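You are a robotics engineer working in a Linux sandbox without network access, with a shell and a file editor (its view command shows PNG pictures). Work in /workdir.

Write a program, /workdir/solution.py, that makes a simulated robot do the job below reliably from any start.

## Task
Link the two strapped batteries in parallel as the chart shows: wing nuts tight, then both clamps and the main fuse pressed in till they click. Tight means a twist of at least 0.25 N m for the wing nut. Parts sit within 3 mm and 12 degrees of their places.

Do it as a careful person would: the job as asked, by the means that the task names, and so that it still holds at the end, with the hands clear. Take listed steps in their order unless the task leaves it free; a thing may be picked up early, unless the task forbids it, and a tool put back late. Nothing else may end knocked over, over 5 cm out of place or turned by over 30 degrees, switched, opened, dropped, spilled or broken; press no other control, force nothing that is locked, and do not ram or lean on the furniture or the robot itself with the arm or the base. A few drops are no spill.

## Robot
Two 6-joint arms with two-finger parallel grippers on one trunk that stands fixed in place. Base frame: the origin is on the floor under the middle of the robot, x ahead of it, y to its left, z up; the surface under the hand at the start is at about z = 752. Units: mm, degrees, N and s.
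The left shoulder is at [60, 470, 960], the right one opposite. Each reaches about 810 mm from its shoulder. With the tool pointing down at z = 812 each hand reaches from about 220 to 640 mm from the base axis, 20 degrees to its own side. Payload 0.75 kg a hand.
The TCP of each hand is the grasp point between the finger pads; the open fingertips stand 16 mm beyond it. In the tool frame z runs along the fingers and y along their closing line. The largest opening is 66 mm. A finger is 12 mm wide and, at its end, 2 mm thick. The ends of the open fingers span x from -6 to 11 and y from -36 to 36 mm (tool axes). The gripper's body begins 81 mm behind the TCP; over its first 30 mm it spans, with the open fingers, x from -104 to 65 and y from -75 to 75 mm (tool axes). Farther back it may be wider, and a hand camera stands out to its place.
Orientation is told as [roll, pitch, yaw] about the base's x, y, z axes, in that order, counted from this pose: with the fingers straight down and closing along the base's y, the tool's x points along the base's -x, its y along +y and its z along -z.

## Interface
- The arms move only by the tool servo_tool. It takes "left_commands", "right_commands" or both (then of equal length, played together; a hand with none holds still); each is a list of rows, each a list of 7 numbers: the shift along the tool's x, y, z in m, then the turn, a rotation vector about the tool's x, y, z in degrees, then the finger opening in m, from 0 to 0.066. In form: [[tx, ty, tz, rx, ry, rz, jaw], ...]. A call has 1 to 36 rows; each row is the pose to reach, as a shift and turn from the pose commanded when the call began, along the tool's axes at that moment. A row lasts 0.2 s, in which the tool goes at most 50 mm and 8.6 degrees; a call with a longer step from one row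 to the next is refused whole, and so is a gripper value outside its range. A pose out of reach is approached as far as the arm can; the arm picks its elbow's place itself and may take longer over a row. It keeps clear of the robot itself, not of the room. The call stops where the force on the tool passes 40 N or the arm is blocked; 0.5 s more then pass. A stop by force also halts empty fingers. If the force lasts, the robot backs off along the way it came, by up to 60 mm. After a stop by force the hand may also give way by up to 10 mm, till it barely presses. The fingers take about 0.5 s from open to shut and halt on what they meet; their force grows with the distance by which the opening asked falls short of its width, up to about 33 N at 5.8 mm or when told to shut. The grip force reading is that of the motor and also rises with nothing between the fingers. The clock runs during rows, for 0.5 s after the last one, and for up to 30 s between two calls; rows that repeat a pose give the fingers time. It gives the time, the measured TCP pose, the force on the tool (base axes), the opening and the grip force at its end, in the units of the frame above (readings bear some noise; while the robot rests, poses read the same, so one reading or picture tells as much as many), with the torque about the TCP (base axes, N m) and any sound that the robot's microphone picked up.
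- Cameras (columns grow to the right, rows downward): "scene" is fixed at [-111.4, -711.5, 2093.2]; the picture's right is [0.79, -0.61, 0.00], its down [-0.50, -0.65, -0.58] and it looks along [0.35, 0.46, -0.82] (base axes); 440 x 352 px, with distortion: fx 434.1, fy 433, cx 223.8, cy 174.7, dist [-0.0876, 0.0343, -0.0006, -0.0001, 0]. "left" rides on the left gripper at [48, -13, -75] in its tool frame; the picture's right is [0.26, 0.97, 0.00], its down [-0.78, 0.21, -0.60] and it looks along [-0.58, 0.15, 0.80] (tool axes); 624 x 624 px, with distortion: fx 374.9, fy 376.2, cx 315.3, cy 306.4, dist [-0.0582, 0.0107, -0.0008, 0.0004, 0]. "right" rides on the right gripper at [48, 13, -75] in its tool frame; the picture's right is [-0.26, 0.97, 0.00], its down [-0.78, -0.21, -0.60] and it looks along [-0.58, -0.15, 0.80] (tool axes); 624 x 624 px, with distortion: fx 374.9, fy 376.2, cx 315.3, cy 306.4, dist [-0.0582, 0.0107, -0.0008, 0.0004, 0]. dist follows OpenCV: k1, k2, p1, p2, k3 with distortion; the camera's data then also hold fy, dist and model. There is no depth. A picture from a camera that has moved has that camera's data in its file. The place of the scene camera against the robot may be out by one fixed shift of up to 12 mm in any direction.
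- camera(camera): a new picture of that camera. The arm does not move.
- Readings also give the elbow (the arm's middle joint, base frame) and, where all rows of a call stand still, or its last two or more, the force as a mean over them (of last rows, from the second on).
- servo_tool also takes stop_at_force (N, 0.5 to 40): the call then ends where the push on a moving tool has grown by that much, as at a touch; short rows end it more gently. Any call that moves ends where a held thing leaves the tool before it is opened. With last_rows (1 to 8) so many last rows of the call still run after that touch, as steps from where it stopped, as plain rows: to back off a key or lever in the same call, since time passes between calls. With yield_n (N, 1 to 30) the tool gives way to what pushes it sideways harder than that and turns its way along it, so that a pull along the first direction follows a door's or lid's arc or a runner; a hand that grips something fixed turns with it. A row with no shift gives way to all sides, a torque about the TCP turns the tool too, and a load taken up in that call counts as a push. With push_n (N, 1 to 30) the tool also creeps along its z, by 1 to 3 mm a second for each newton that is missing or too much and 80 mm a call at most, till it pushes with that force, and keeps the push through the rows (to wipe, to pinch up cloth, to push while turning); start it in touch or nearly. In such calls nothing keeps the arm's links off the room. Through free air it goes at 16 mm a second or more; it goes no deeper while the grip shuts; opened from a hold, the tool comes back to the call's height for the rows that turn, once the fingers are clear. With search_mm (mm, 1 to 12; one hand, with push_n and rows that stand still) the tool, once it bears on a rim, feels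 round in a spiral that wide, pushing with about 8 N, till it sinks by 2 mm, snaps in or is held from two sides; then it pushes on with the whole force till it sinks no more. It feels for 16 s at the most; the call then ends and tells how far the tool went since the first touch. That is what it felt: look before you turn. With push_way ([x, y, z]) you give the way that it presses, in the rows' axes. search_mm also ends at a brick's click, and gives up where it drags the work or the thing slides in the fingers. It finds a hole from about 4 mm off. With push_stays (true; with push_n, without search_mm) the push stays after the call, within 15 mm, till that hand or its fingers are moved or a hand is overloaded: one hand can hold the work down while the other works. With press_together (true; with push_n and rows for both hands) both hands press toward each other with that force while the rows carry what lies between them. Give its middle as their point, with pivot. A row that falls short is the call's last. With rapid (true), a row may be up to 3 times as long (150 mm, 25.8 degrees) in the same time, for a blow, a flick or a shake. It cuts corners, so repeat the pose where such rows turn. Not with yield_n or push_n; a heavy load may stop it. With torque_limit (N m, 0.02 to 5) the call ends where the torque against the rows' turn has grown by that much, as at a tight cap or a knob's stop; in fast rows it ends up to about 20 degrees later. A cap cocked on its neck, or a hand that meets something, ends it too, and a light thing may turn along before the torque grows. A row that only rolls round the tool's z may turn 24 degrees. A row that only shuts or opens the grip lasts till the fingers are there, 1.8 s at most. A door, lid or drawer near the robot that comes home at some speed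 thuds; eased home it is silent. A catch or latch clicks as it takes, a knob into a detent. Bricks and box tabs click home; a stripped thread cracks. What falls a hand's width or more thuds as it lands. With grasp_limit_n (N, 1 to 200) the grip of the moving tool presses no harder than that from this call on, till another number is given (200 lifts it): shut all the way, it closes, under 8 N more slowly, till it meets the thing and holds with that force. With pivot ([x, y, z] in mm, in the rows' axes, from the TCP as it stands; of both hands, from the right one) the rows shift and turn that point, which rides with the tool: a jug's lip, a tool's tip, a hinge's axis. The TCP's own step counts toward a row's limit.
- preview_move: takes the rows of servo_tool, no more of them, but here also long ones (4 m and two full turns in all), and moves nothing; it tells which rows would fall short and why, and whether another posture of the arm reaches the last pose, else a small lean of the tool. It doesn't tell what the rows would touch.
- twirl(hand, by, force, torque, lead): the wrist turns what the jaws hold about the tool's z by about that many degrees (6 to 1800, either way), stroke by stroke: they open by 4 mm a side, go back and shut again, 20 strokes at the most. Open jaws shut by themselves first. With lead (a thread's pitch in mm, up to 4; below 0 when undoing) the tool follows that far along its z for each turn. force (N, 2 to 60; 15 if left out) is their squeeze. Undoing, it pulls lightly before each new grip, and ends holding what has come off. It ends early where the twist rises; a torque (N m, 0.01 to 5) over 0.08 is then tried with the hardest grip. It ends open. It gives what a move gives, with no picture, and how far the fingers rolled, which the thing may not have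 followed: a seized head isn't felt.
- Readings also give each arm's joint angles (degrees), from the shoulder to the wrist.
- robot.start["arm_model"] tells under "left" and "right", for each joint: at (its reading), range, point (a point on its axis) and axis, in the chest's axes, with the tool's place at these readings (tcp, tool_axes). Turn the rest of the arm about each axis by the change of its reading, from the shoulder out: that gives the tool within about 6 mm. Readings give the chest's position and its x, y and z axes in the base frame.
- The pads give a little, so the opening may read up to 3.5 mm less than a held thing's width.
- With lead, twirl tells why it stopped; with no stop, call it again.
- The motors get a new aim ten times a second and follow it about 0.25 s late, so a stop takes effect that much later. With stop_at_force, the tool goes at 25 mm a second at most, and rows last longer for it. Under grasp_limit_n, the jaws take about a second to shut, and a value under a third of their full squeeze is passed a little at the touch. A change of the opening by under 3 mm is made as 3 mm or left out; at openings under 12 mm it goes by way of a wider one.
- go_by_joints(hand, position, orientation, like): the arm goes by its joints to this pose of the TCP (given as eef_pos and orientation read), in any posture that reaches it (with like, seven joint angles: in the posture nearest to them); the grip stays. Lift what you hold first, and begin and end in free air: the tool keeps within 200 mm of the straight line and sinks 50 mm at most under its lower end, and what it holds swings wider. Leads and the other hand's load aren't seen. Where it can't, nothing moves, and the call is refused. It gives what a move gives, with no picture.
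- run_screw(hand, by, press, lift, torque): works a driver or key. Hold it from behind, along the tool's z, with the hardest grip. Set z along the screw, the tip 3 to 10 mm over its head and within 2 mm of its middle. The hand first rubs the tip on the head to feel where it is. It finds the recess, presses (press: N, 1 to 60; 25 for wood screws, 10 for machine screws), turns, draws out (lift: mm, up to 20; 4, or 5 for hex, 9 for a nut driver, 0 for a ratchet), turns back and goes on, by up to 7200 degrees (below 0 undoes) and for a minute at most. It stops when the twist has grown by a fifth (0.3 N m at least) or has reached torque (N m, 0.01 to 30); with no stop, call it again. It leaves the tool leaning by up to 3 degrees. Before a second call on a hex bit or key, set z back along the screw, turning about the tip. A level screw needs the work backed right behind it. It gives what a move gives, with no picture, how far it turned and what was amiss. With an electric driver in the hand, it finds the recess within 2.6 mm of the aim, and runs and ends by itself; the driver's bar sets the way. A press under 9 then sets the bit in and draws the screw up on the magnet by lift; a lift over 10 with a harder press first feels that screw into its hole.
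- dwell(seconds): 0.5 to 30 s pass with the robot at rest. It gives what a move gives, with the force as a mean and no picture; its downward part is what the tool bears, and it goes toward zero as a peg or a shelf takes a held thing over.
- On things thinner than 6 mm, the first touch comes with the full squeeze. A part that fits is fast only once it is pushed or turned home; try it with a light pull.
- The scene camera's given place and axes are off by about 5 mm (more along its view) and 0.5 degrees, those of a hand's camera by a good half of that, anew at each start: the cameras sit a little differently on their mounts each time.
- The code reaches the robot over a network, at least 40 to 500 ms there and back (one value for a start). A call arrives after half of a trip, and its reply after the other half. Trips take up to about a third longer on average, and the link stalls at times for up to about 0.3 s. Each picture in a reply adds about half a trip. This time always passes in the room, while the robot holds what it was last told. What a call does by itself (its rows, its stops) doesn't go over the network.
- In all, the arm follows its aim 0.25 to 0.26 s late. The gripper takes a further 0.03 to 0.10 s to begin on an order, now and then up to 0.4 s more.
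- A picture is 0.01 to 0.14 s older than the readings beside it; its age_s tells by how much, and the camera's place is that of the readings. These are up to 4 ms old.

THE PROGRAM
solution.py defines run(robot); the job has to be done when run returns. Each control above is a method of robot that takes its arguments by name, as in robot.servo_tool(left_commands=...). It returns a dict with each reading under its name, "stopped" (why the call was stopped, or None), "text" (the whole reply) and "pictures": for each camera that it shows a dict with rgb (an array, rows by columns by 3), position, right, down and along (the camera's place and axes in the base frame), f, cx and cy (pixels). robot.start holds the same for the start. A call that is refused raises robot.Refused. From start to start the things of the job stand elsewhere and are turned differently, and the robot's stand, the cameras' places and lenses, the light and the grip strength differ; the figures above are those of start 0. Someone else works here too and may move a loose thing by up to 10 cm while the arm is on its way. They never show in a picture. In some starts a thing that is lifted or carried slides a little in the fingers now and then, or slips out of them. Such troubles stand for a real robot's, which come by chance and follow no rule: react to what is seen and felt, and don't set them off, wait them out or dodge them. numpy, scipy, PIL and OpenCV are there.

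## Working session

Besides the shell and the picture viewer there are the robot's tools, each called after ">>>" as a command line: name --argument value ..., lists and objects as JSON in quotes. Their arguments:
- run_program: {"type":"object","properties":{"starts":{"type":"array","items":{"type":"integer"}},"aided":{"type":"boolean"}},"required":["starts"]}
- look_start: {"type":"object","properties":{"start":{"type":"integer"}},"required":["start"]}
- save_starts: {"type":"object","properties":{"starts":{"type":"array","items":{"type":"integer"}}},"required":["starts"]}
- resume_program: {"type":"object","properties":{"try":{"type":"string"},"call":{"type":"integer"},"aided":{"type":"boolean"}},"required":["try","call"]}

Start 0 reads:
time: 0.0
left_eef_pos: [297.3, 194.0, 1140.2]
left_orientation: [0.9, 0.7, -0.1]
left_contact_force: [0.2, 0.2, -0.2]
left_ft_torque: [0.0, -0.01, 0.01]
left_gripper_width: 65.9
left_grasp_force: 0.2
left_joint angles: [49.3, 4.0, 0.0, 69.6, 0.0, 107.6, 49.2]
left_elbow: [112.0, 408.9, 1255.1]
right_eef_pos: [282.7, -57.8, 1086.5]
right_orientation: [-0.9, 0.6, 0.5]
right_contact_force: [-0.5, 0.1, -0.1]
right_ft_torque: [-0.01, 0.03, 0.02]
right_gripper_width: 65.9
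right_grasp_force: 0.0
right_joint angles: [61.6, 25.7, 0.0, 48.5, 0.1, 107.0, 61.1]
right_elbow: [147.1, -308.1, 1204.1]
chest position: [0.0, -0.0, 959.9]
chest axes: [[1.0, 0.0, 0.0], [0.0, 1.0, 0.0], [0.0, 0.0, 1.0]]
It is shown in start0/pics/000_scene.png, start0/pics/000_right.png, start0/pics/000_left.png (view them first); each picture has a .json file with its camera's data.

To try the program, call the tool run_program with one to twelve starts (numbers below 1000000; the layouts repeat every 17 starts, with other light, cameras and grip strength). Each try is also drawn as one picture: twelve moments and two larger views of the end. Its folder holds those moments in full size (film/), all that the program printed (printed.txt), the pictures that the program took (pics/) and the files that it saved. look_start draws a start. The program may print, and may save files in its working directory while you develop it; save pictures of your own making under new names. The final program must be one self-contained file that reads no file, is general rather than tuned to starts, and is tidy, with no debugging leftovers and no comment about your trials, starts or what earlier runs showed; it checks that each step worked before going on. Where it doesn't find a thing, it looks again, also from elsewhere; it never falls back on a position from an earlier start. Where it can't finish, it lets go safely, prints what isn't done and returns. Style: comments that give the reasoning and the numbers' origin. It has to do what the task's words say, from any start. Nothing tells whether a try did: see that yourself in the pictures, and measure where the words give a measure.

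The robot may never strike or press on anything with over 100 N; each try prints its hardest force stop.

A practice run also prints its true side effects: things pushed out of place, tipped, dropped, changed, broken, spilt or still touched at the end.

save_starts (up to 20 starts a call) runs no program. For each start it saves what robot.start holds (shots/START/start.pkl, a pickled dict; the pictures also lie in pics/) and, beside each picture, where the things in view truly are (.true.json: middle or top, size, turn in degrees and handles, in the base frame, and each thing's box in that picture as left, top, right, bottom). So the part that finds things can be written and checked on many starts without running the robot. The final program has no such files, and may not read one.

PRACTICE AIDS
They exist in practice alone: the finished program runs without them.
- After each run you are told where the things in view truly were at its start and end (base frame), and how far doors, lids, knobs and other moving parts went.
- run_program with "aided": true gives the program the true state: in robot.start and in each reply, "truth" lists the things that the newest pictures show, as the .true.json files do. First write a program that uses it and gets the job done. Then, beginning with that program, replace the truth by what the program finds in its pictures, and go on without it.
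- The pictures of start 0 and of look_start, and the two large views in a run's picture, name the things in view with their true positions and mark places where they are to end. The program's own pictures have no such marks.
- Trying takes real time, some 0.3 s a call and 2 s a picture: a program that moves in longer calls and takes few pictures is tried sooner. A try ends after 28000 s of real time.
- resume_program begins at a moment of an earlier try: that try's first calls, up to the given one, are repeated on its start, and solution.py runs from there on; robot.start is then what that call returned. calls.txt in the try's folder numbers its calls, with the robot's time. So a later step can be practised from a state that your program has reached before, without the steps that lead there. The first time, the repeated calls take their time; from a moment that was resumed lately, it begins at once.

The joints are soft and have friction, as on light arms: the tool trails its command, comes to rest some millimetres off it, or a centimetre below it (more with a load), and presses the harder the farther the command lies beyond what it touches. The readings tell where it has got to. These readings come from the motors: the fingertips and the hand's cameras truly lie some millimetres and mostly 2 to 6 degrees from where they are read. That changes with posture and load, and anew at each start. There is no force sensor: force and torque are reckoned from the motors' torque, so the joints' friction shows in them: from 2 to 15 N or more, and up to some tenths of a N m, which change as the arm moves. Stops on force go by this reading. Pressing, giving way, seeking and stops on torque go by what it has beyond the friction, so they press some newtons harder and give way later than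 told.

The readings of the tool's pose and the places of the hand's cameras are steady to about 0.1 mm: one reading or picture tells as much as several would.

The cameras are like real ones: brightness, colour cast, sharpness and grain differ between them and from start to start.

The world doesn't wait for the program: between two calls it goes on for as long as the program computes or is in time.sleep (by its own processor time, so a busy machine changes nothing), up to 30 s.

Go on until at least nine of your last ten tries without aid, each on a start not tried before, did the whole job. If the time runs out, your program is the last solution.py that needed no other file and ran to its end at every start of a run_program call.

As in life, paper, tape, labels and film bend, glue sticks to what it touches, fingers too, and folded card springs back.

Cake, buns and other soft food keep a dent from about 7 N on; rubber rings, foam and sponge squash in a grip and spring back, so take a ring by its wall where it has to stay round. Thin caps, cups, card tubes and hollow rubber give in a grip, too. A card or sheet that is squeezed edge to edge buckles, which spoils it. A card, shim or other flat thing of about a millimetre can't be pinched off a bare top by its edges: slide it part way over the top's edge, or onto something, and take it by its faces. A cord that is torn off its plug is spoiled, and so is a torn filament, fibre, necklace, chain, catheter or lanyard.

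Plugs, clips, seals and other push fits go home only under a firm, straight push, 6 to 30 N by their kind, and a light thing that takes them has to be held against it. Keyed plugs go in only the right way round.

```bash
cd /workdir; ls -laR . | head -50; cat start0/pics/*.json; nproc; free -g; python3 -V
```

```text
.:
total 16
drwxr-xr-x  4 agent agent 4096 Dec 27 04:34 .
drwxr-xr-x 22 root  root  4096 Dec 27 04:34 ..
drwxr-xr-x  2 agent agent 4096 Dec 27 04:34 pics
drwxr-xr-x  3 agent agent 4096 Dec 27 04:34 start0

./pics:
total 8
drwxr-xr-x 2 agent agent 4096 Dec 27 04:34 .
drwxr-xr-x 4 agent agent 4096 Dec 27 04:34 ..

./start0:
total 12
drwxr-xr-x 3 agent agent 4096 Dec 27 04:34 .
drwxr-xr-x 4 agent agent 4096 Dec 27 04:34 ..
drwxr-xr-x 2 agent agent 4096 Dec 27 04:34 pics

./start0/pics:
total 1360
drwxr-xr-x 2 agent agent   4096 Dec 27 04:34 .
drwxr-xr-x 3 agent agent   4096 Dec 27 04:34 ..
-rw-r--r-- 1 agent agent    273 Jan  1  1970 000_left.json
-rw-r--r-- 1 agent agent 579737 Jan  1  1970 000_left.png
-rw-r--r-- 1 agent agent    277 Jan  1  1970 000_right.json
-rw-r--r-- 1 agent agent 547723 Jan  1  1970 000_right.png
-rw-r--r-- 1 agent agent    278 Jan  1  1970 000_scene.json
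-rw-r--r-- 1 agent agent 238968 Jan  1  1970 000_scene.png
{"position": [250.1, 180.5, 1215.2], "right": [-0.2523, 0.9675, 0.0198], "down": [0.784, 0.1923, 0.5901], "along": [0.5672, 0.1644, -0.807], "f": 374.9, "cx": 315.3, "cy": 306.4, "fy": 376.2, "dist": [-0.0582, 0.0107, -0.0008, 0.0004, 0], "model": "radial", "age_s": 0.051}{"position": [235.5, -43.8, 1160.6], "right": [0.2501, 0.9681, -0.0176], "down": [0.7829, -0.1915, 0.5919], "along": [0.5697, -0.1618, -0.8058], "f": 374.9, "cx": 315.3, "cy": 306.4, "fy": 376.2, "dist": [-0.0582, 0.0107, -0.0008, 0.0004, 0], "model": "radial", "age_s": 0.039}{"position": [-111.4, -711.5, 2093.2], "right": [0.7926, -0.6098, 0.0], "down": [-0.4975, -0.6466, -0.5782], "along": [0.3526, 0.4583, -0.8159], "f": 434.1, "cx": 223.8, "cy": 174.7, "fy": 433.0, "dist": [-0.0876, 0.0343, -0.0006, -0.0001, 0], "model": "radial", "age_s": 0.048}2
               total        used        free      shared  buff/cache   available
Mem:               3           0           3           0           0           3
Swap:              0           0           0
Python 3.13.15
```

View /workdir/start0/pics/000_scene.png

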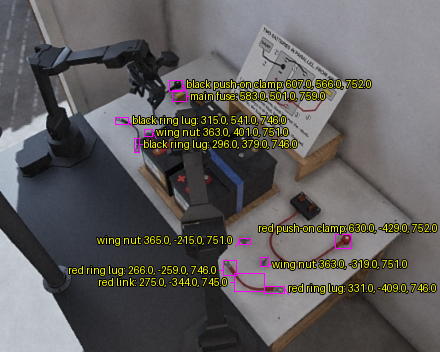

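View /workdir/start0/pics/000_right.png

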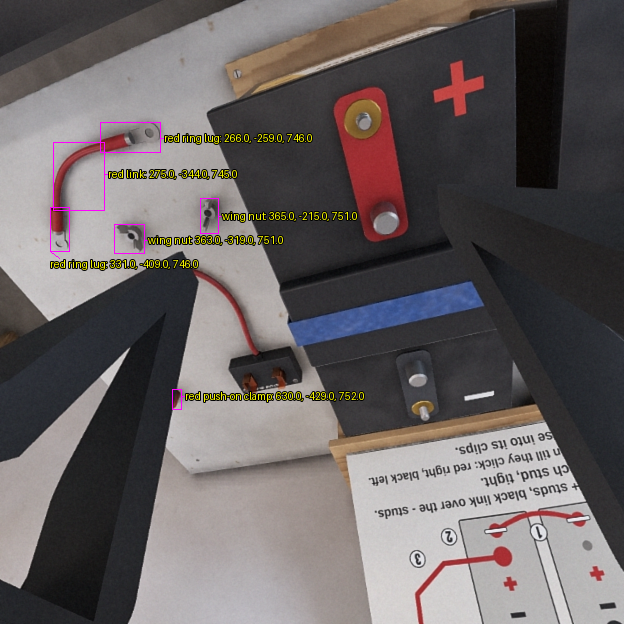

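View /workdir/start0/pics/000_left.png

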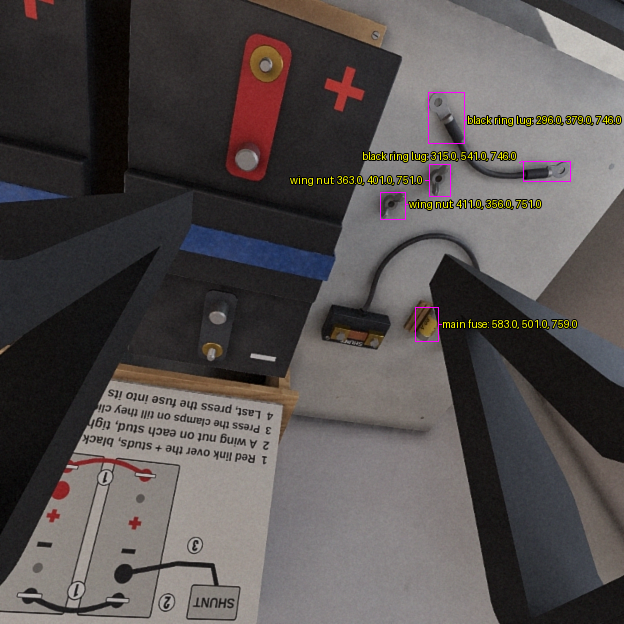

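>>> save_starts --starts '[0,1,2,3,4,5,6,7,8,9,10,11,12,13,14,15,16]'

```text
shots/0: start.pkl, pics/000_scene.true.json, pics/000_right.true.json, pics/000_left.true.json
shots/1: start.pkl, pics/000_scene.true.json, pics/000_right.true.json, pics/000_left.true.json
shots/2: start.pkl, pics/000_scene.true.json, pics/000_right.true.json, pics/000_left.true.json
shots/3: start.pkl, pics/000_scene.true.json, pics/000_right.true.json, pics/000_left.true.json
shots/4: start.pkl, pics/000_scene.true.json, pics/000_right.true.json, pics/000_left.true.json
shots/5: start.pkl, pics/000_scene.true.json, pics/000_right.true.json, pics/000_left.true.json
shots/6: start.pkl, pics/000_scene.true.json, pics/000_right.true.json, pics/000_left.true.json
shots/7: start.pkl, pics/000_scene.true.json, pics/000_right.true.json, pics/000_left.true.json
shots/8: start.pkl, pics/000_scene.true.json, pics/000_right.true.json, pics/000_left.true.json
shots/9: start.pkl, pics/000_scene.true.json, pics/000_right.true.json, pics/000_left.true.json
shots/10: start.pkl, pics/000_scene.true.json, pics/000_right.true.json, pics/000_left.true.json
shots/11: start.pkl, pics/000_scene.true.json, pics/000_right.true.json, pics/000_left.true.json
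shots/12: start.pkl, pics/000_scene.true.json, pics/000_right.true.json, pics/000_left.true.json
shots/13: start.pkl, pics/000_scene.true.json, pics/000_right.true.json, pics/000_left.true.json
shots/14: start.pkl, pics/000_scene.true.json, pics/000_right.true.json, pics/000_left.true.json
shots/15: start.pkl, pics/000_scene.true.json, pics/000_right.true.json, pics/000_left.true.json
shots/16: start.pkl, pics/000_scene.true.json, pics/000_right.true.json, pics/000_left.true.json
```

>>> look_start --start 1

```text
time: 0.0
left_eef_pos: [261.6, 124.9, 1087.5]
left_orientation: [0.9, 0.6, -0.1]
left_contact_force: [-0.1, 0.2, 0.3]
left_ft_torque: [0.0, 0.0, 0.01]
left_gripper_width: 66.0
left_grasp_force: 0.1
left_joint angles: [59.7, 9.1, 0.0, 73.1, 0.1, 98.9, 59.5]
left_elbow: [113.9, 377.9, 1246.9]
right_eef_pos: [269.7, -103.5, 1122.2]
right_orientation: [-1.0, 0.6, 0.4]
right_contact_force: [0.4, 0.2, 0.1]
right_ft_torque: [0.03, 0.04, 0.02]
right_gripper_width: 66.0
right_grasp_force: 0.0
right_joint angles: [60.2, 16.0, 0.0, 56.5, 0.0, 108.7, 59.8]
right_elbow: [129.8, -348.1, 1232.1]
chest position: [0.0, -0.0, 960.0]
chest axes: [[1.0, 0.0004, 0.0], [-0.0004, 1.0, 0.0], [0.0, 0.0, 1.0]]
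pictures: runs/002_start1/pics/000_scene.png, runs/002_start1/pics/000_right.png, runs/002_start1/pics/000_left.png
```

```bash
cd /workdir; ls shots/0 shots/0/pics; cat shots/0/pics/*.true.json; python3 -c "
import pickle,pprint
d=pickle.load(open('shots/0/start.pkl','rb'))
for k,v in d.items():
    if k=='pictures':
        for kk,vv in v.items(): print(kk,{a:(b if a!='rgb' else b.shape) for a,b in vv.items()})
    else: print(k, v)
"; pip list 2>/dev/null
```

```text
shots/0:
pics
start.pkl

shots/0/pics:
000_left.json
000_left.png
000_left.true.json
000_right.json
000_right.png
000_right.true.json
000_scene.json
000_scene.png
000_scene.true.json
{"time_s": 0.0, "things": [{"name": "red ring lug", "centre": [266.0, -259.0, 746.0], "size": [62.0, 21.0, 13.0], "yaw": -95.0, "tilt": 0, "foot_top_z": [740.0, 753.0]}, {"name": "red ring lug", "centre": [331.0, -409.0, 746.0], "size": [62.0, 21.0, 13.0], "yaw": 141.0, "tilt": 0, "foot_top_z": [740.0, 753.0]}, {"name": "black ring lug", "centre": [315.0, 541.0, 746.0], "size": [62.0, 21.0, 13.0], "yaw": -69.0, "tilt": 0, "foot_top_z": [740.0, 753.0], "box": [523, 161, 570, 181]}, {"name": "black ring lug", "centre": [296.0, 379.0, 746.0], "size": [62.0, 21.0, 13.0], "yaw": 55.0, "tilt": 0, "foot_top_z": [740.0, 753.0], "box": [428, 92, 464, 143]}, {"name": "wing nut", "centre": [365.0, -215.0, 751.0], "size": [38.0, 17.0, 23.0], "yaw": -33.0, "tilt": 0, "foot_top_z": [740.0, 763.0]}, {"name": "wing nut", "centre": [363.0, -319.0, 751.0], "size": [38.0, 17.0, 23.0], "yaw": 14.0, "tilt": 0, "foot_top_z": [740.0, 763.0]}, {"name": "red push-on clamp", "centre": [630.0, -429.0, 752.0], "size": [60.0, 32.0, 24.0], "yaw": 174.0, "tilt": 0, "foot_top_z": [740.0, 764.0]}, {"name": "wing nut", "centre": [411.0, 356.0, 751.0], "size":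 [38.0, 17.0, 23.0], "yaw": -22.0, "tilt": 0, "foot_top_z": [740.0, 763.0], "box": [380, 192, 405, 219]}, {"name": "wing nut", "centre": [363.0, 401.0, 751.0], "size": [38.0, 17.0, 23.0], "yaw": 5.0, "tilt": 0, "foot_top_z": [740.0, 763.0], "box": [429, 164, 450, 196]}, {"name": "black push-on clamp", "centre": [607.0, 566.0, 752.0], "size": [60.0, 32.0, 24.0], "yaw": 5.0, "tilt": 0, "foot_top_z": [740.0, 764.0]}, {"name": "main fuse", "centre": [583.0, 501.0, 759.0], "size": [58.0, 22.0, 22.0], "yaw": -3.0, "tilt": 9, "foot_top_z": [746.0, 771.0], "box": [415, 307, 438, 341]}, {"name": "red link", "centre": [275.0, -344.0, 745.0], "corners": [[263.0, -291.0, 746.0], [306.0, -389.0, 746.0], [306.0, -389.0, 746.0], [263.0, -291.0, 746.0]], "top_z": 746.0}]}{"time_s": 0.0, "things": [{"name": "red ring lug", "centre": [266.0, -259.0, 746.0], "size": [62.0, 21.0, 13.0], "yaw": -95.0, "tilt": 0, "foot_top_z": [740.0, 753.0], "box": [100, 122, 160, 152]}, {"name": "red ring lug", "centre": [331.0, -409.0, 746.0], "size": [62.0, 21.0, 13.0], "yaw": 141.0, "tilt": 0, "foot_top_z": [740.0, 753.0], "box": [50, 207, 69, 251]}, {"name": "black ring lug", "centre": [315.0, 541.0, 746.0], "size": [62.0, 21.0, 13.0], "yaw": -69.0, "tilt": 0, "foot_top_z": [740.0, 753.0]}, {"name": "black ring lug", "centre": [296.0, 379.0, 746.0], "size": [62.0, 21.0, 13.0], "yaw": 55.0, "tilt": 0, "foot_top_z": [740.0, 753.0]}, {"name": "wing nut", "centre": [365.0, -215.0, 751.0], "size": [38.0, 17.0, 23.0], "yaw": -33.0, "tilt": 0, "foot_top_z": [740.0, 763.0], "box": [200, 198, 218, 233]}, {"name": "wing nut", "centre": [363.0, -319.0, 751.0], "size": [38.0, 17.0, 23.0], "yaw": 14.0, "tilt": 0, "foot_top_z": [740.0, 763.0], "box": [114, 224, 144, 253]}, {"name": "red push-on clamp", "centre": [630.0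, -429.0, 752.0], "size": [60.0, 32.0, 24.0], "yaw": 174.0, "tilt": 0, "foot_top_z": [740.0, 764.0], "box": [172, 389, 181, 409]}, {"name": "wing nut", "centre": [411.0, 356.0, 751.0], "size": [38.0, 17.0, 23.0], "yaw": -22.0, "tilt": 0, "foot_top_z": [740.0, 763.0]}, {"name": "wing nut", "centre": [363.0, 401.0, 751.0], "size": [38.0, 17.0, 23.0], "yaw": 5.0, "tilt": 0, "foot_top_z": [740.0, 763.0]}, {"name": "black push-on clamp", "centre": [607.0, 566.0, 752.0], "size": [60.0, 32.0, 24.0], "yaw": 5.0, "tilt": 0, "foot_top_z": [740.0, 764.0]}, {"name": "main fuse", "centre": [583.0, 501.0, 759.0], "size": [58.0, 22.0, 22.0], "yaw": -3.0, "tilt": 9, "foot_top_z": [746.0, 771.0]}, {"name": "red link", "centre": [275.0, -344.0, 745.0], "corners": [[263.0, -291.0, 746.0], [306.0, -389.0, 746.0], [306.0, -389.0, 746.0], [263.0, -291.0, 746.0]], "top_z": 746.0, "box": [53, 142, 104, 210]}]}{"time_s": 0.0, "things": [{"name": "red ring lug", "centre": [266.0, -259.0, 746.0], "size": [62.0, 21.0, 13.0], "yaw": -95.0, "tilt": 0, "foot_top_z": [740.0, 753.0], "box": [223, 260, 236, 275]}, {"name": "red ring lug", "centre": [331.0, -409.0, 746.0], "size": [62.0, 21.0, 13.0], "yaw": 141.0, "tilt": 0, "foot_top_z": [740.0, 753.0], "box": [264, 286, 284, 293]}, {"name": "black ring lug", "centre": [315.0, 541.0, 746.0], "size": [62.0, 21.0, 13.0], "yaw": -69.0, "tilt": 0, "foot_top_z": [740.0, 753.0], "box": [115, 117, 128, 124]}, {"name": "black ring lug", "centre": [296.0, 379.0, 746.0], "size": [62.0, 21.0, 13.0], "yaw": 55.0, "tilt": 0, "foot_top_z": [740.0, 753.0], "box": [134, 138, 139, 152]}, {"name": "wing nut", "centre": [365.0, -215.0, 751.0], "size": [38.0, 17.0, 23.0], "yaw": -33.0, "tilt": 0, "foot_top_z": [740.0, 763.0], "box": [239, 238, 250, 244]}, {"name": "wing nut",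 "centre": [363.0, -319.0, 751.0], "size": [38.0, 17.0, 23.0], "yaw": 14.0, "tilt": 0, "foot_top_z": [740.0, 763.0], "box": [260, 257, 268, 266]}, {"name": "red push-on clamp", "centre": [630.0, -429.0, 752.0], "size": [60.0, 32.0, 24.0], "yaw": 174.0, "tilt": 0, "foot_top_z": [740.0, 764.0], "box": [335, 234, 351, 248]}, {"name": "wing nut", "centre": [411.0, 356.0, 751.0], "size": [38.0, 17.0, 23.0], "yaw": -22.0, "tilt": 0, "foot_top_z": [740.0, 763.0]}, {"name": "wing nut", "centre": [363.0, 401.0, 751.0], "size": [38.0, 17.0, 23.0], "yaw": 5.0, "tilt": 0, "foot_top_z": [740.0, 763.0], "box": [144, 129, 152, 136]}, {"name": "black push-on clamp", "centre": [607.0, 566.0, 752.0], "size": [60.0, 32.0, 24.0], "yaw": 5.0, "tilt": 0, "foot_top_z": [740.0, 764.0], "box": [169, 80, 182, 91]}, {"name": "main fuse", "centre": [583.0, 501.0, 759.0], "size": [58.0, 22.0, 22.0], "yaw": -3.0, "tilt": 9, "foot_top_z": [746.0, 771.0], "box": [172, 90, 186, 101]}, {"name": "red link", "centre": [275.0, -344.0, 745.0], "corners": [[263.0, -291.0, 746.0], [306.0, -389.0, 746.0], [306.0, -389.0, 746.0], [263.0, -291.0, 746.0]], "top_z": 746.0, "box": [234, 273, 264, 291]}]}stopped None
text time: 0.0
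left_eef_pos: [297.3, 194.0, 1140.2]
left_orientation: [0.9, 0.7, -0.1]
left_contact_force: [0.2, 0.2, -0.2]
left_ft_torque: [0.0, -0.01, 0.01]
left_gripper_width: 65.9
left_grasp_force: 0.2
left_joint angles: [49.3, 4.0, 0.0, 69.6, 0.0, 107.6, 49.2]
left_elbow: [112.0, 408.9, 1255.1]
right_eef_pos: [282.7, -57.8, 1086.5]
right_orientation: [-0.9, 0.6, 0.5]
right_contact_force: [-0.5, 0.1, -0.1]
right_ft_torque: [-0.01, 0.03, 0.02]
right_gripper_width: 65.9
right_grasp_force: 0.0
right_joint angles: [61.6, 25.7, 0.0, 48.5, 0.1, 107.0, 61.1]
right_elbow: [147.1, -308.1, 1204.1]
chest position: [0.0, -0.0, 959.9]
chest axes: [[1.0, 0.0, 0.0], [0.0, 1.0, 0.0], [0.0, 0.0, 1.0]]
time 0.0
left_eef_pos [297.3, 194.0, 1140.2]
left_orientation [0.9, 0.7, -0.1]
left_contact_force [0.2, 0.2, -0.2]
left_ft_torque [0.0, -0.01, 0.01]
left_gripper_width 65.9
left_grasp_force 0.2
left_joint angles [49.3, 4.0, 0.0, 69.6, 0.0, 107.6, 49.2]
left_elbow [112.0, 408.9, 1255.1]
right_eef_pos [282.7, -57.8, 1086.5]
right_orientation [-0.9, 0.6, 0.5]
right_contact_force [-0.5, 0.1, -0.1]
right_ft_torque [-0.01, 0.03, 0.02]
right_gripper_width 65.9
right_grasp_force 0.0
right_joint angles [61.6, 25.7, 0.0, 48.5, 0.1, 107.0, 61.1]
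right_elbow [147.1, -308.1, 1204.1]
chest position [0.0, -0.0, 959.9]
chest axes [[1.0, 0.0, 0.0], [0.0, 1.0, 0.0], [0.0, 0.0, 1.0]]
scene {'position': array([-111.4, -711.5, 2093.2]), 'right': array([ 0.7926, -0.6098,  0.    ]), 'down': array([-0.4975, -0.6466, -0.5782]), 'along': array([ 0.3526,  0.4583, -0.8159]), 'f': 434.1, 'cx': 223.8, 'cy': 174.7, 'fy': 433.0, 'dist': array([-0.0876,  0.0343, -0.0006, -0.0001,  0.    ]), 'model': 'radial', 'age_s': 0.048, 'rgb': (352, 440, 3)}
right {'position': array([ 235.5,  -43.8, 1160.6]), 'right': array([ 0.2501,  0.9681, -0.0176]), 'down': array([ 0.7829, -0.1915,  0.5919]), 'along': array([ 0.5697, -0.1618, -0.8058]), 'f': 374.9, 'cx': 315.3, 'cy': 306.4, 'fy': 376.2, 'dist': array([-0.0582,  0.0107, -0.0008,  0.0004,  0.    ]), 'model': 'radial', 'age_s': 0.039, 'rgb': (624, 624, 3)}
left {'position': array([ 250.1,  180.5, 1215.2]), 'right': array([-0.2523,  0.9675,  0.0198]), 'down': array([0.784 , 0.1923, 0.5901]), 'along': array([ 0.5672,  0.1644, -0.807 ]), 'f': 374.9, 'cx': 315.3, 'cy': 306.4, 'fy': 376.2, 'dist': array([-0.0582,  0.0107, -0.0008,  0.0004,  0.    ]), 'model': 'radial', 'age_s': 0.051, 'rgb': (624, 624, 3)}
arm_model {'left': {'at': [49.33, 4.02, 0.0, 69.56, -0.01, 107.63, 49.18], 'range': [[-175.0, 175.0], [-104.0, 70.0], [0.0, 0.0], [2.0, 178.0], [-175.0, 175.0], [-105.0, 126.0], [-175.0, 175.0]], 'point': [[60.0, 470.0, -48.0], [60.0, 470.0, 0.0], [60.0, 470.0, 0.0], [112.4, 409.0, 295.1], [237.5, 263.5, 351.6], [300.0, 190.7, 379.9], [298.6, 192.4, 275.1]], 'axis': [[0.0, 0.0, -1.0], [0.7584, 0.6518, 0.0], [0.0, 0.0, 0.0], [0.7584, 0.6518, 0.0], [-0.6252, 0.7275, -0.2826], [0.7584, 0.6518, 0.0001], [0.0137, -0.0161, 0.9998]], 'slides': [False, False, False, False, False, False, False], 'tcp': [297.3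, 194.0, 180.2], 'tool_axes': [[-0.9999, 0.0016, 0.013], [0.0018, 0.9999, 0.0161], [-0.0129, 0.0161, -0.9998]]}, 'right': {'at': [61.58, 25.72, 0.0, 48.45, 0.11, 106.97, 61.1], 'range': [[-175.0, 175.0], [-104.0, 70.0], [0.0, 0.0], [2.0, 178.0], [-175.0, 175.0], [-105.0, 126.0], [-175.0, 175.0]], 'point': [[60.0, -470.0, -48.1], [60.0, -470.0, 0.0], [60.0, -470.0, 0.0], [147.5, -308.3, 244.4], [239.1, -139.1, 299.0], [284.9, -54.5, 326.2], [283.7, -56.2, 221.5]], 'axis': [[0.0, 0.0, 1.0], [-0.8795, 0.4759, 0.0], [0.0, 0.0, 0.0], [-0.8795, 0.4759, 0.0], [0.4579, 0.8462, 0.2727], [-0.8797, 0.4754, 0.0019], [-0.0111, -0.0166, -0.9998]], 'slides': [False, False, False, False, False, False, False], 'tcp': [282.7, -57.8, 126.5], 'tool_axes': [[-0.9999, -0.0081, 0.0104], [-0.0083, 0.9998, -0.0165], [-0.0103, -0.0166, -0.9998]]}}
```

View /workdir/runs/002_start1/pics/000_scene.png

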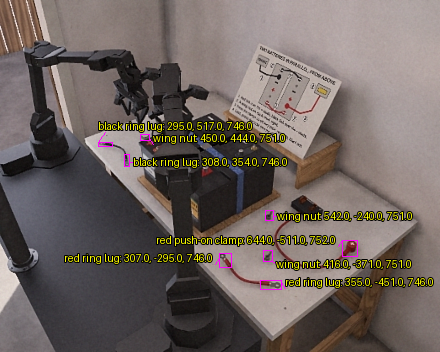

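View /workdir/runs/002_start1/pics/000_right.png

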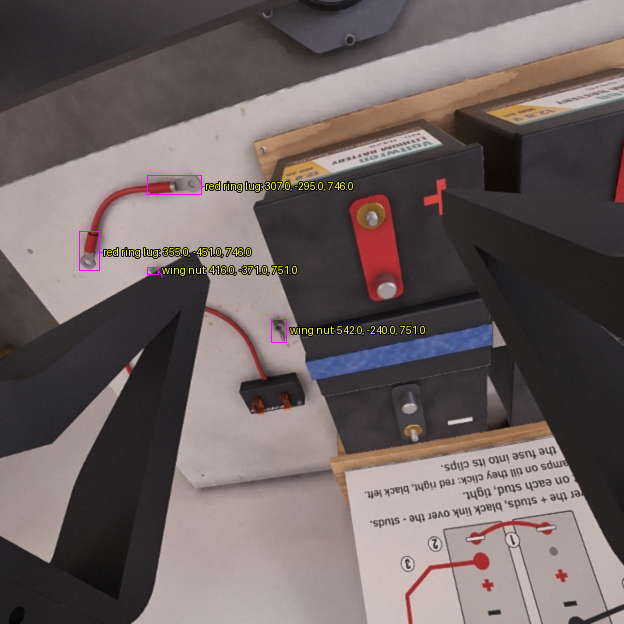

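View /workdir/runs/002_start1/pics/000_left.png

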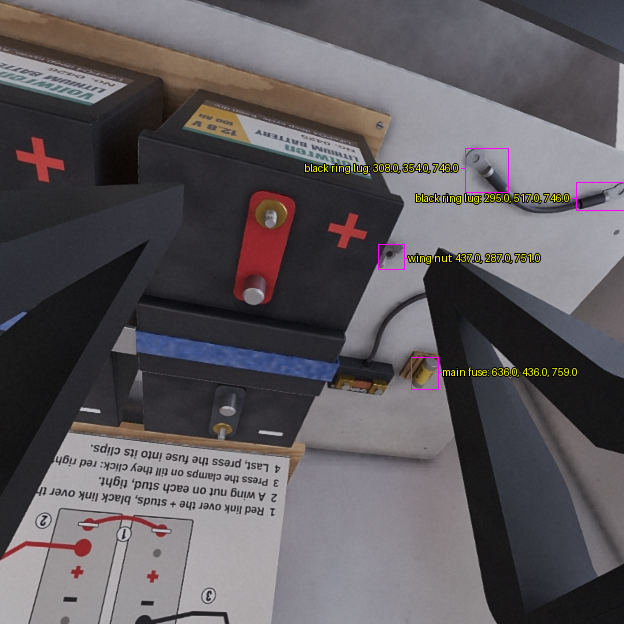

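```bash
cd /workdir; mkdir -p dev view; cat > dev/mont.py <<'E'
import cv2, numpy as np, sys
def mont(files, cols, out, scale=1.0, labels=None):
    ims=[cv2.imread(f) if isinstance(f,str) else f for f in files]
    ims=[cv2.resize(i,None,fx=scale,fy=scale,interpolation=cv2.INTER_AREA if scale<1 else cv2.INTER_CUBIC) for i in ims]
    h=max(i.shape[0] for i in ims); w=max(i.shape[1] for i in ims)
    rows=(len(ims)+cols-1)//cols
    M=np.zeros((rows*h,cols*w,3),np.uint8)
    for k,i in enumerate(ims):
        r,c=divmod(k,cols); M[r*h:r*h+i.shape[0],c*w:c*w+i.shape[1]]=i
        if labels: cv2.putText(M,str(labels[k]),(c*w+4,r*h+16),cv2.FONT_HERSHEY_SIMPLEX,0.5,(0,255,255),1)
    cv2.imwrite(out,M)
E
python3 -c "
import sys; sys.path.insert(0,'dev')
from mont import *
mont([f'shots/{i}/pics/000_scene.png' for i in range(16)],4,'view/m_scene.png',1.0,list(range(16)))
"
python3 - <<'E'
import json
for i in range(17):
    t=json.load(open(f'/workdir/shots/{i}/pics/000_scene.true.json'))['things']
    print(i,' | '.join(f"{x['name'].replace('ring lug','L').replace('wing nut','N').replace('push-on clamp','C').replace('main ','')} {int(x['centre'][0])},{int(x['centre'][1])},{int(x['centre'][2])} y{x.get('yaw')}"+(f" t{x['tilt']}" if x.get('tilt') else '') for x in t if 'link' not in x['name']))
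E
```

```text
0 red L 266,-259,746 y-95.0 | red L 331,-409,746 y141.0 | black L 315,541,746 y-69.0 | black L 296,379,746 y55.0 | N 365,-215,751 y-33.0 | N 363,-319,751 y14.0 | red C 630,-429,752 y174.0 | N 411,356,751 y-22.0 | N 363,401,751 y5.0 | black C 607,566,752 y5.0 | fuse 583,501,759 y-3.0 t9
1 red L 307,-295,746 y-101.0 | red L 355,-451,746 y135.0 | black L 295,517,746 y-57.0 | black L 308,354,746 y67.0 | N 542,-240,751 y10.0 | N 416,-371,751 y12.0 | red C 644,-511,752 y-173.0 | N 437,287,751 y-30.0 | N 450,444,751 y-19.0 | fuse 636,436,759 y1.0 t9
2 red L 364,-407,746 y-104.0 | red L 404,-566,746 y132.0 | black L 324,412,746 y-53.0 | black L 350,251,746 y71.0 | N 431,-415,751 y30.0 | N 289,-345,751 y38.0 | red C 634,-577,752 y-180.0 | N 482,190,751 y-2.0 | N 409,189,751 y-13.0 | black C 620,457,752 y-8.0 | fuse 568,318,759 y-5.0 t9
3 red L 303,-359,746 y-119.0 | red L 299,-522,746 y116.0 | black L 354,440,746 y-64.0 | black L 349,277,746 y60.0 | N 435,-404,751 y-18.0 | N 482,-343,751 y18.0 | red C 674,-619,752 y-176.0 | N 402,182,751 y-1.0 | N 317,214,751 y18.0 | black C 648,418,752 y3.0 | fuse 608,357,759 y4.0 t9
4 red L 371,-254,746 y-123.0 | red L 357,-417,746 y113.0 | black L 352,489,746 y-61.0 | black L 354,325,746 y63.0 | N 472,-232,751 y-17.0 | N 533,-205,751 y19.0 | red C 708,-445,752 y-174.0 | N 462,331,751 y15.0 | N 433,444,751 y-8.0 | black C 702,568,752 y5.0 | fuse 626,444,759 y3.0 t9
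5 red L 274,-265,746 y-111.0 | red L 293,-427,746 y125.0 | black L 296,502,746 y-71.0 | black L 272,341,746 y53.0 | N 396,-261,751 y7.0 | N 449,-179,751 y-19.0 | red C 601,-466,752 y-178.0 | N 343,395,751 y19.0 | N 381,432,751 y0.0 | black C 583,578,752 y1.0 | fuse 584,501,759 y-2.0 t9
6 red L 298,-217,746 y-125.0 | red L 277,-379,746 y111.0 | black L 313,536,746 y-81.0 | black L 260,381,746 y43.0 | N 478,-213,751 y28.0 | N 377,-204,751 y51.0 | red C 653,-460,752 y173.0 | N 352,398,751 y-22.0 | N 495,429,751 y25.0 | black C 585,598,752 y-8.0 | fuse 575,496,759 y11.0 t9
7 red L 271,-277,746 y-107.0 | red L 302,-438,746 y129.0 | black L 258,510,746 y-53.0 | black L 282,349,746 y71.0 | N 353,-237,751 y-18.0 | N 341,-288,751 y-15.0 | red C 620,-440,752 y178.0 | N 340,327,751 y-13.0 | N 486,455,751 y15.0 | black C 621,562,752 y1.0 | fuse 566,501,759 y3.0 t9
8 red L 321,-178,746 y-128.0 | red L 294,-339,746 y108.0 | black L 321,599,746 y-68.0 | black L 305,437,746 y56.0 | N 492,-154,751 y-34.0 | N 350,-274,751 y39.0 | red C 652,-398,752 y-178.0 | N 392,384,751 y-20.0 | N 455,451,751 y27.0 | black C 643,611,752 y6.0 | fuse 626,544,759 y-6.0 t9
9 red L 283,-250,746 y-123.0 | red L 269,-413,746 y113.0 | black L 273,515,746 y-67.0 | black L 260,352,746 y57.0 | N 346,-251,751 y5.0 | N 464,-189,751 y-18.0 | red C 607,-436,752 y-176.0 | N 371,344,751 y14.0 | N 419,396,751 y-8.0 | black C 597,587,752 y-3.0 | fuse 560,477,759 y4.0 t9 | black feed 496,481,745 yNone
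10 red L 366,-228,746 y-102.0 | red L 410,-386,746 y134.0 | black L 319,562,746 y-49.0 | black L 354,402,746 y75.0 | N 310,-131,751 y24.0 | N 518,-154,751 y48.0 | red C 666,-359,752 y-172.0 | N 453,360,751 y18.0 | N 426,440,751 y-4.0 | black C 623,625,752 y3.0 | fuse 553,397,759 y15.0 t9 | fuse rest 554,395,746 y15.0
11 red L 316,-365,746 y-113.0 | red L 331,-527,746 y123.0 | black L 391,412,746 y-86.0 | black L 326,262,746 y39.0 | N 436,-362,751 y-28.0 | N 532,-468,751 y22.0 | red C 676,-544,752 y174.0 | N 290,196,751 y-27.0 | N 348,169,751 y45.0 | black C 619,450,752 y6.0 | fuse 608,349,759 y1.0 t9
12 red L 298,-245,746 y-109.0 | red L 324,-406,746 y127.0 | black L 324,440,746 y-58.0 | black L 336,277,746 y66.0 | N 529,-317,751 y6.0 | N 490,-239,751 y-19.0 | red C 677,-481,752 y-175.0 | N 433,329,751 y26.0 | N 533,439,751 y-20.0 | black C 616,487,752 y-2.0 | fuse 564,285,759 y5.0 t9
13 red L 296,-269,746 y-120.0 | red L 291,-432,746 y116.0 | black L 362,480,746 y-77.0 | black L 321,322,746 y47.0 | N 524,-259,751 y31.0 | N 547,-357,751 y3.0 | red C 646,-478,752 y-179.0 | N 390,362,751 y-6.0 | N 466,295,751 y-19.0 | black C 651,551,752 y0.0 | fuse 656,441,759 y5.0 t9
14 red L 332,-189,746 y-106.0 | red L 366,-349,746 y130.0 | black L 311,579,746 y-52.0 | black L 340,418,746 y72.0 | N 389,-151,751 y22.0 | N 450,-172,751 y13.0 | red C 686,-364,752 y174.0 | N 480,425,751 y22.0 | black C 606,629,752 y-6.0
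15 red L 384,-225,746 y-115.0 | red L 393,-388,746 y121.0 | black L 349,504,746 y-43.0 | black L 403,350,746 y81.0 | N 491,-220,751 y-6.0 | N 481,-293,751 y47.0 | red C 723,-402,752 y-174.0 | N 603,326,751 y10.0 | N 480,374,751 y47.0 | fuse 654,485,759 y-31.0 t9
16 red L 290,-340,746 y-120.0 | red L 284,-503,746 y115.0 | black L 337,461,746 y-77.0 | black L 294,304,746 y47.0 | N 379,-304,751 y-31.0 | N 295,-418,751 y30.0 | red C 621,-500,752 y180.0 | N 428,278,751 y-14.0 | N 397,334,751 y-5.0 | fuse 588,402,759 y28.0 t9
```

View /workdir/view/m_scene.png

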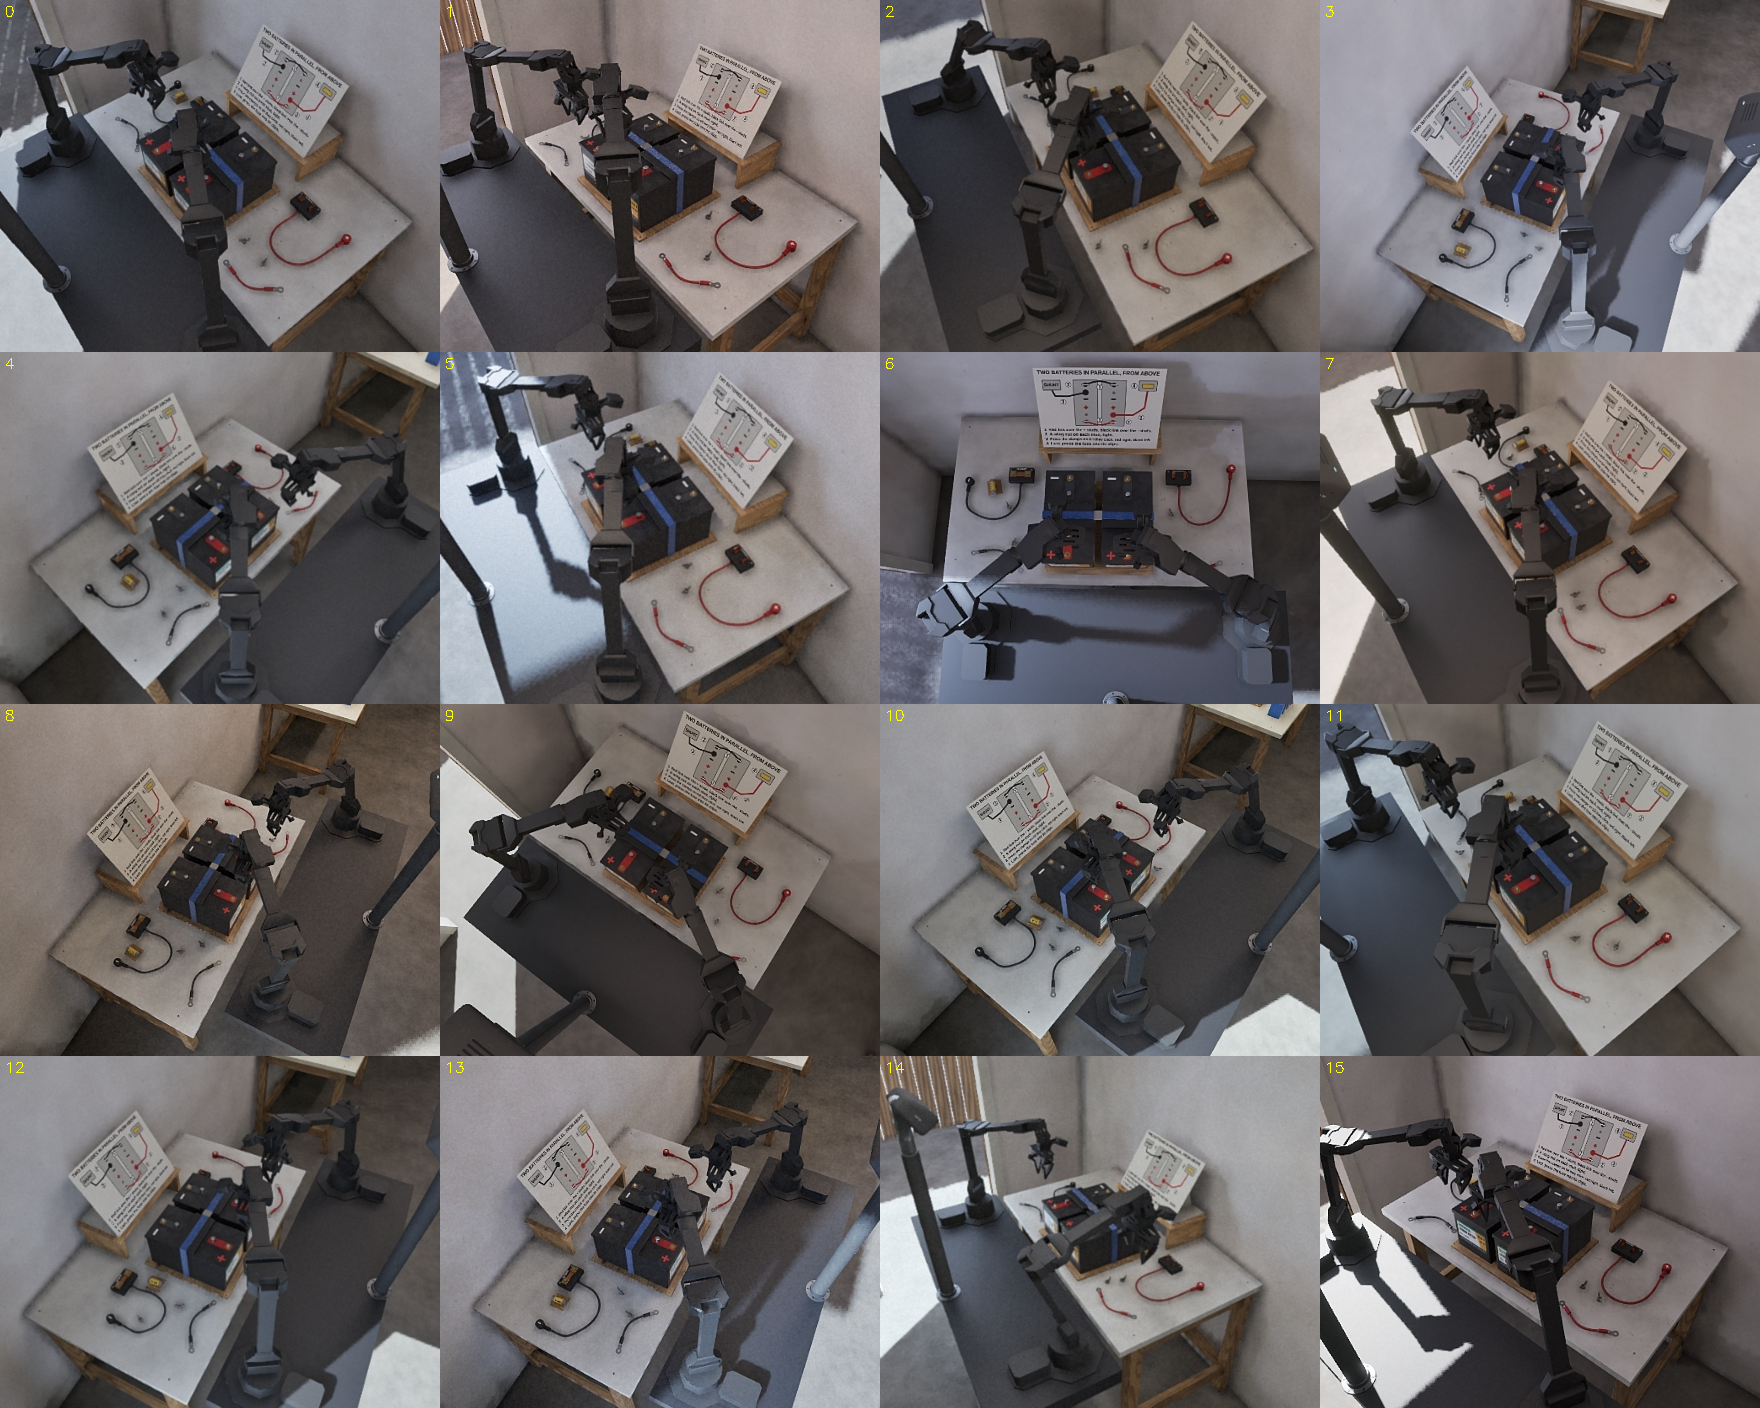

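```bash
cd /workdir; python3 -c "
import sys; sys.path.insert(0,'dev')
from mont import *
a=cv2.imread('shots/6/pics/000_scene.png')[0:260,50:390]
cv2.imwrite('view/a.png',cv2.resize(a,None,fx=4,fy=4,interpolation=cv2.INTER_CUBIC))
mont([cv2.rotate(cv2.imread(f'shots/{i}/pics/000_{s}.png'),cv2.ROTATE_180) for i in (2,6) for s in ('left','right')],2,'view/b.png',1.2)
"
```

```text
(no output)
```

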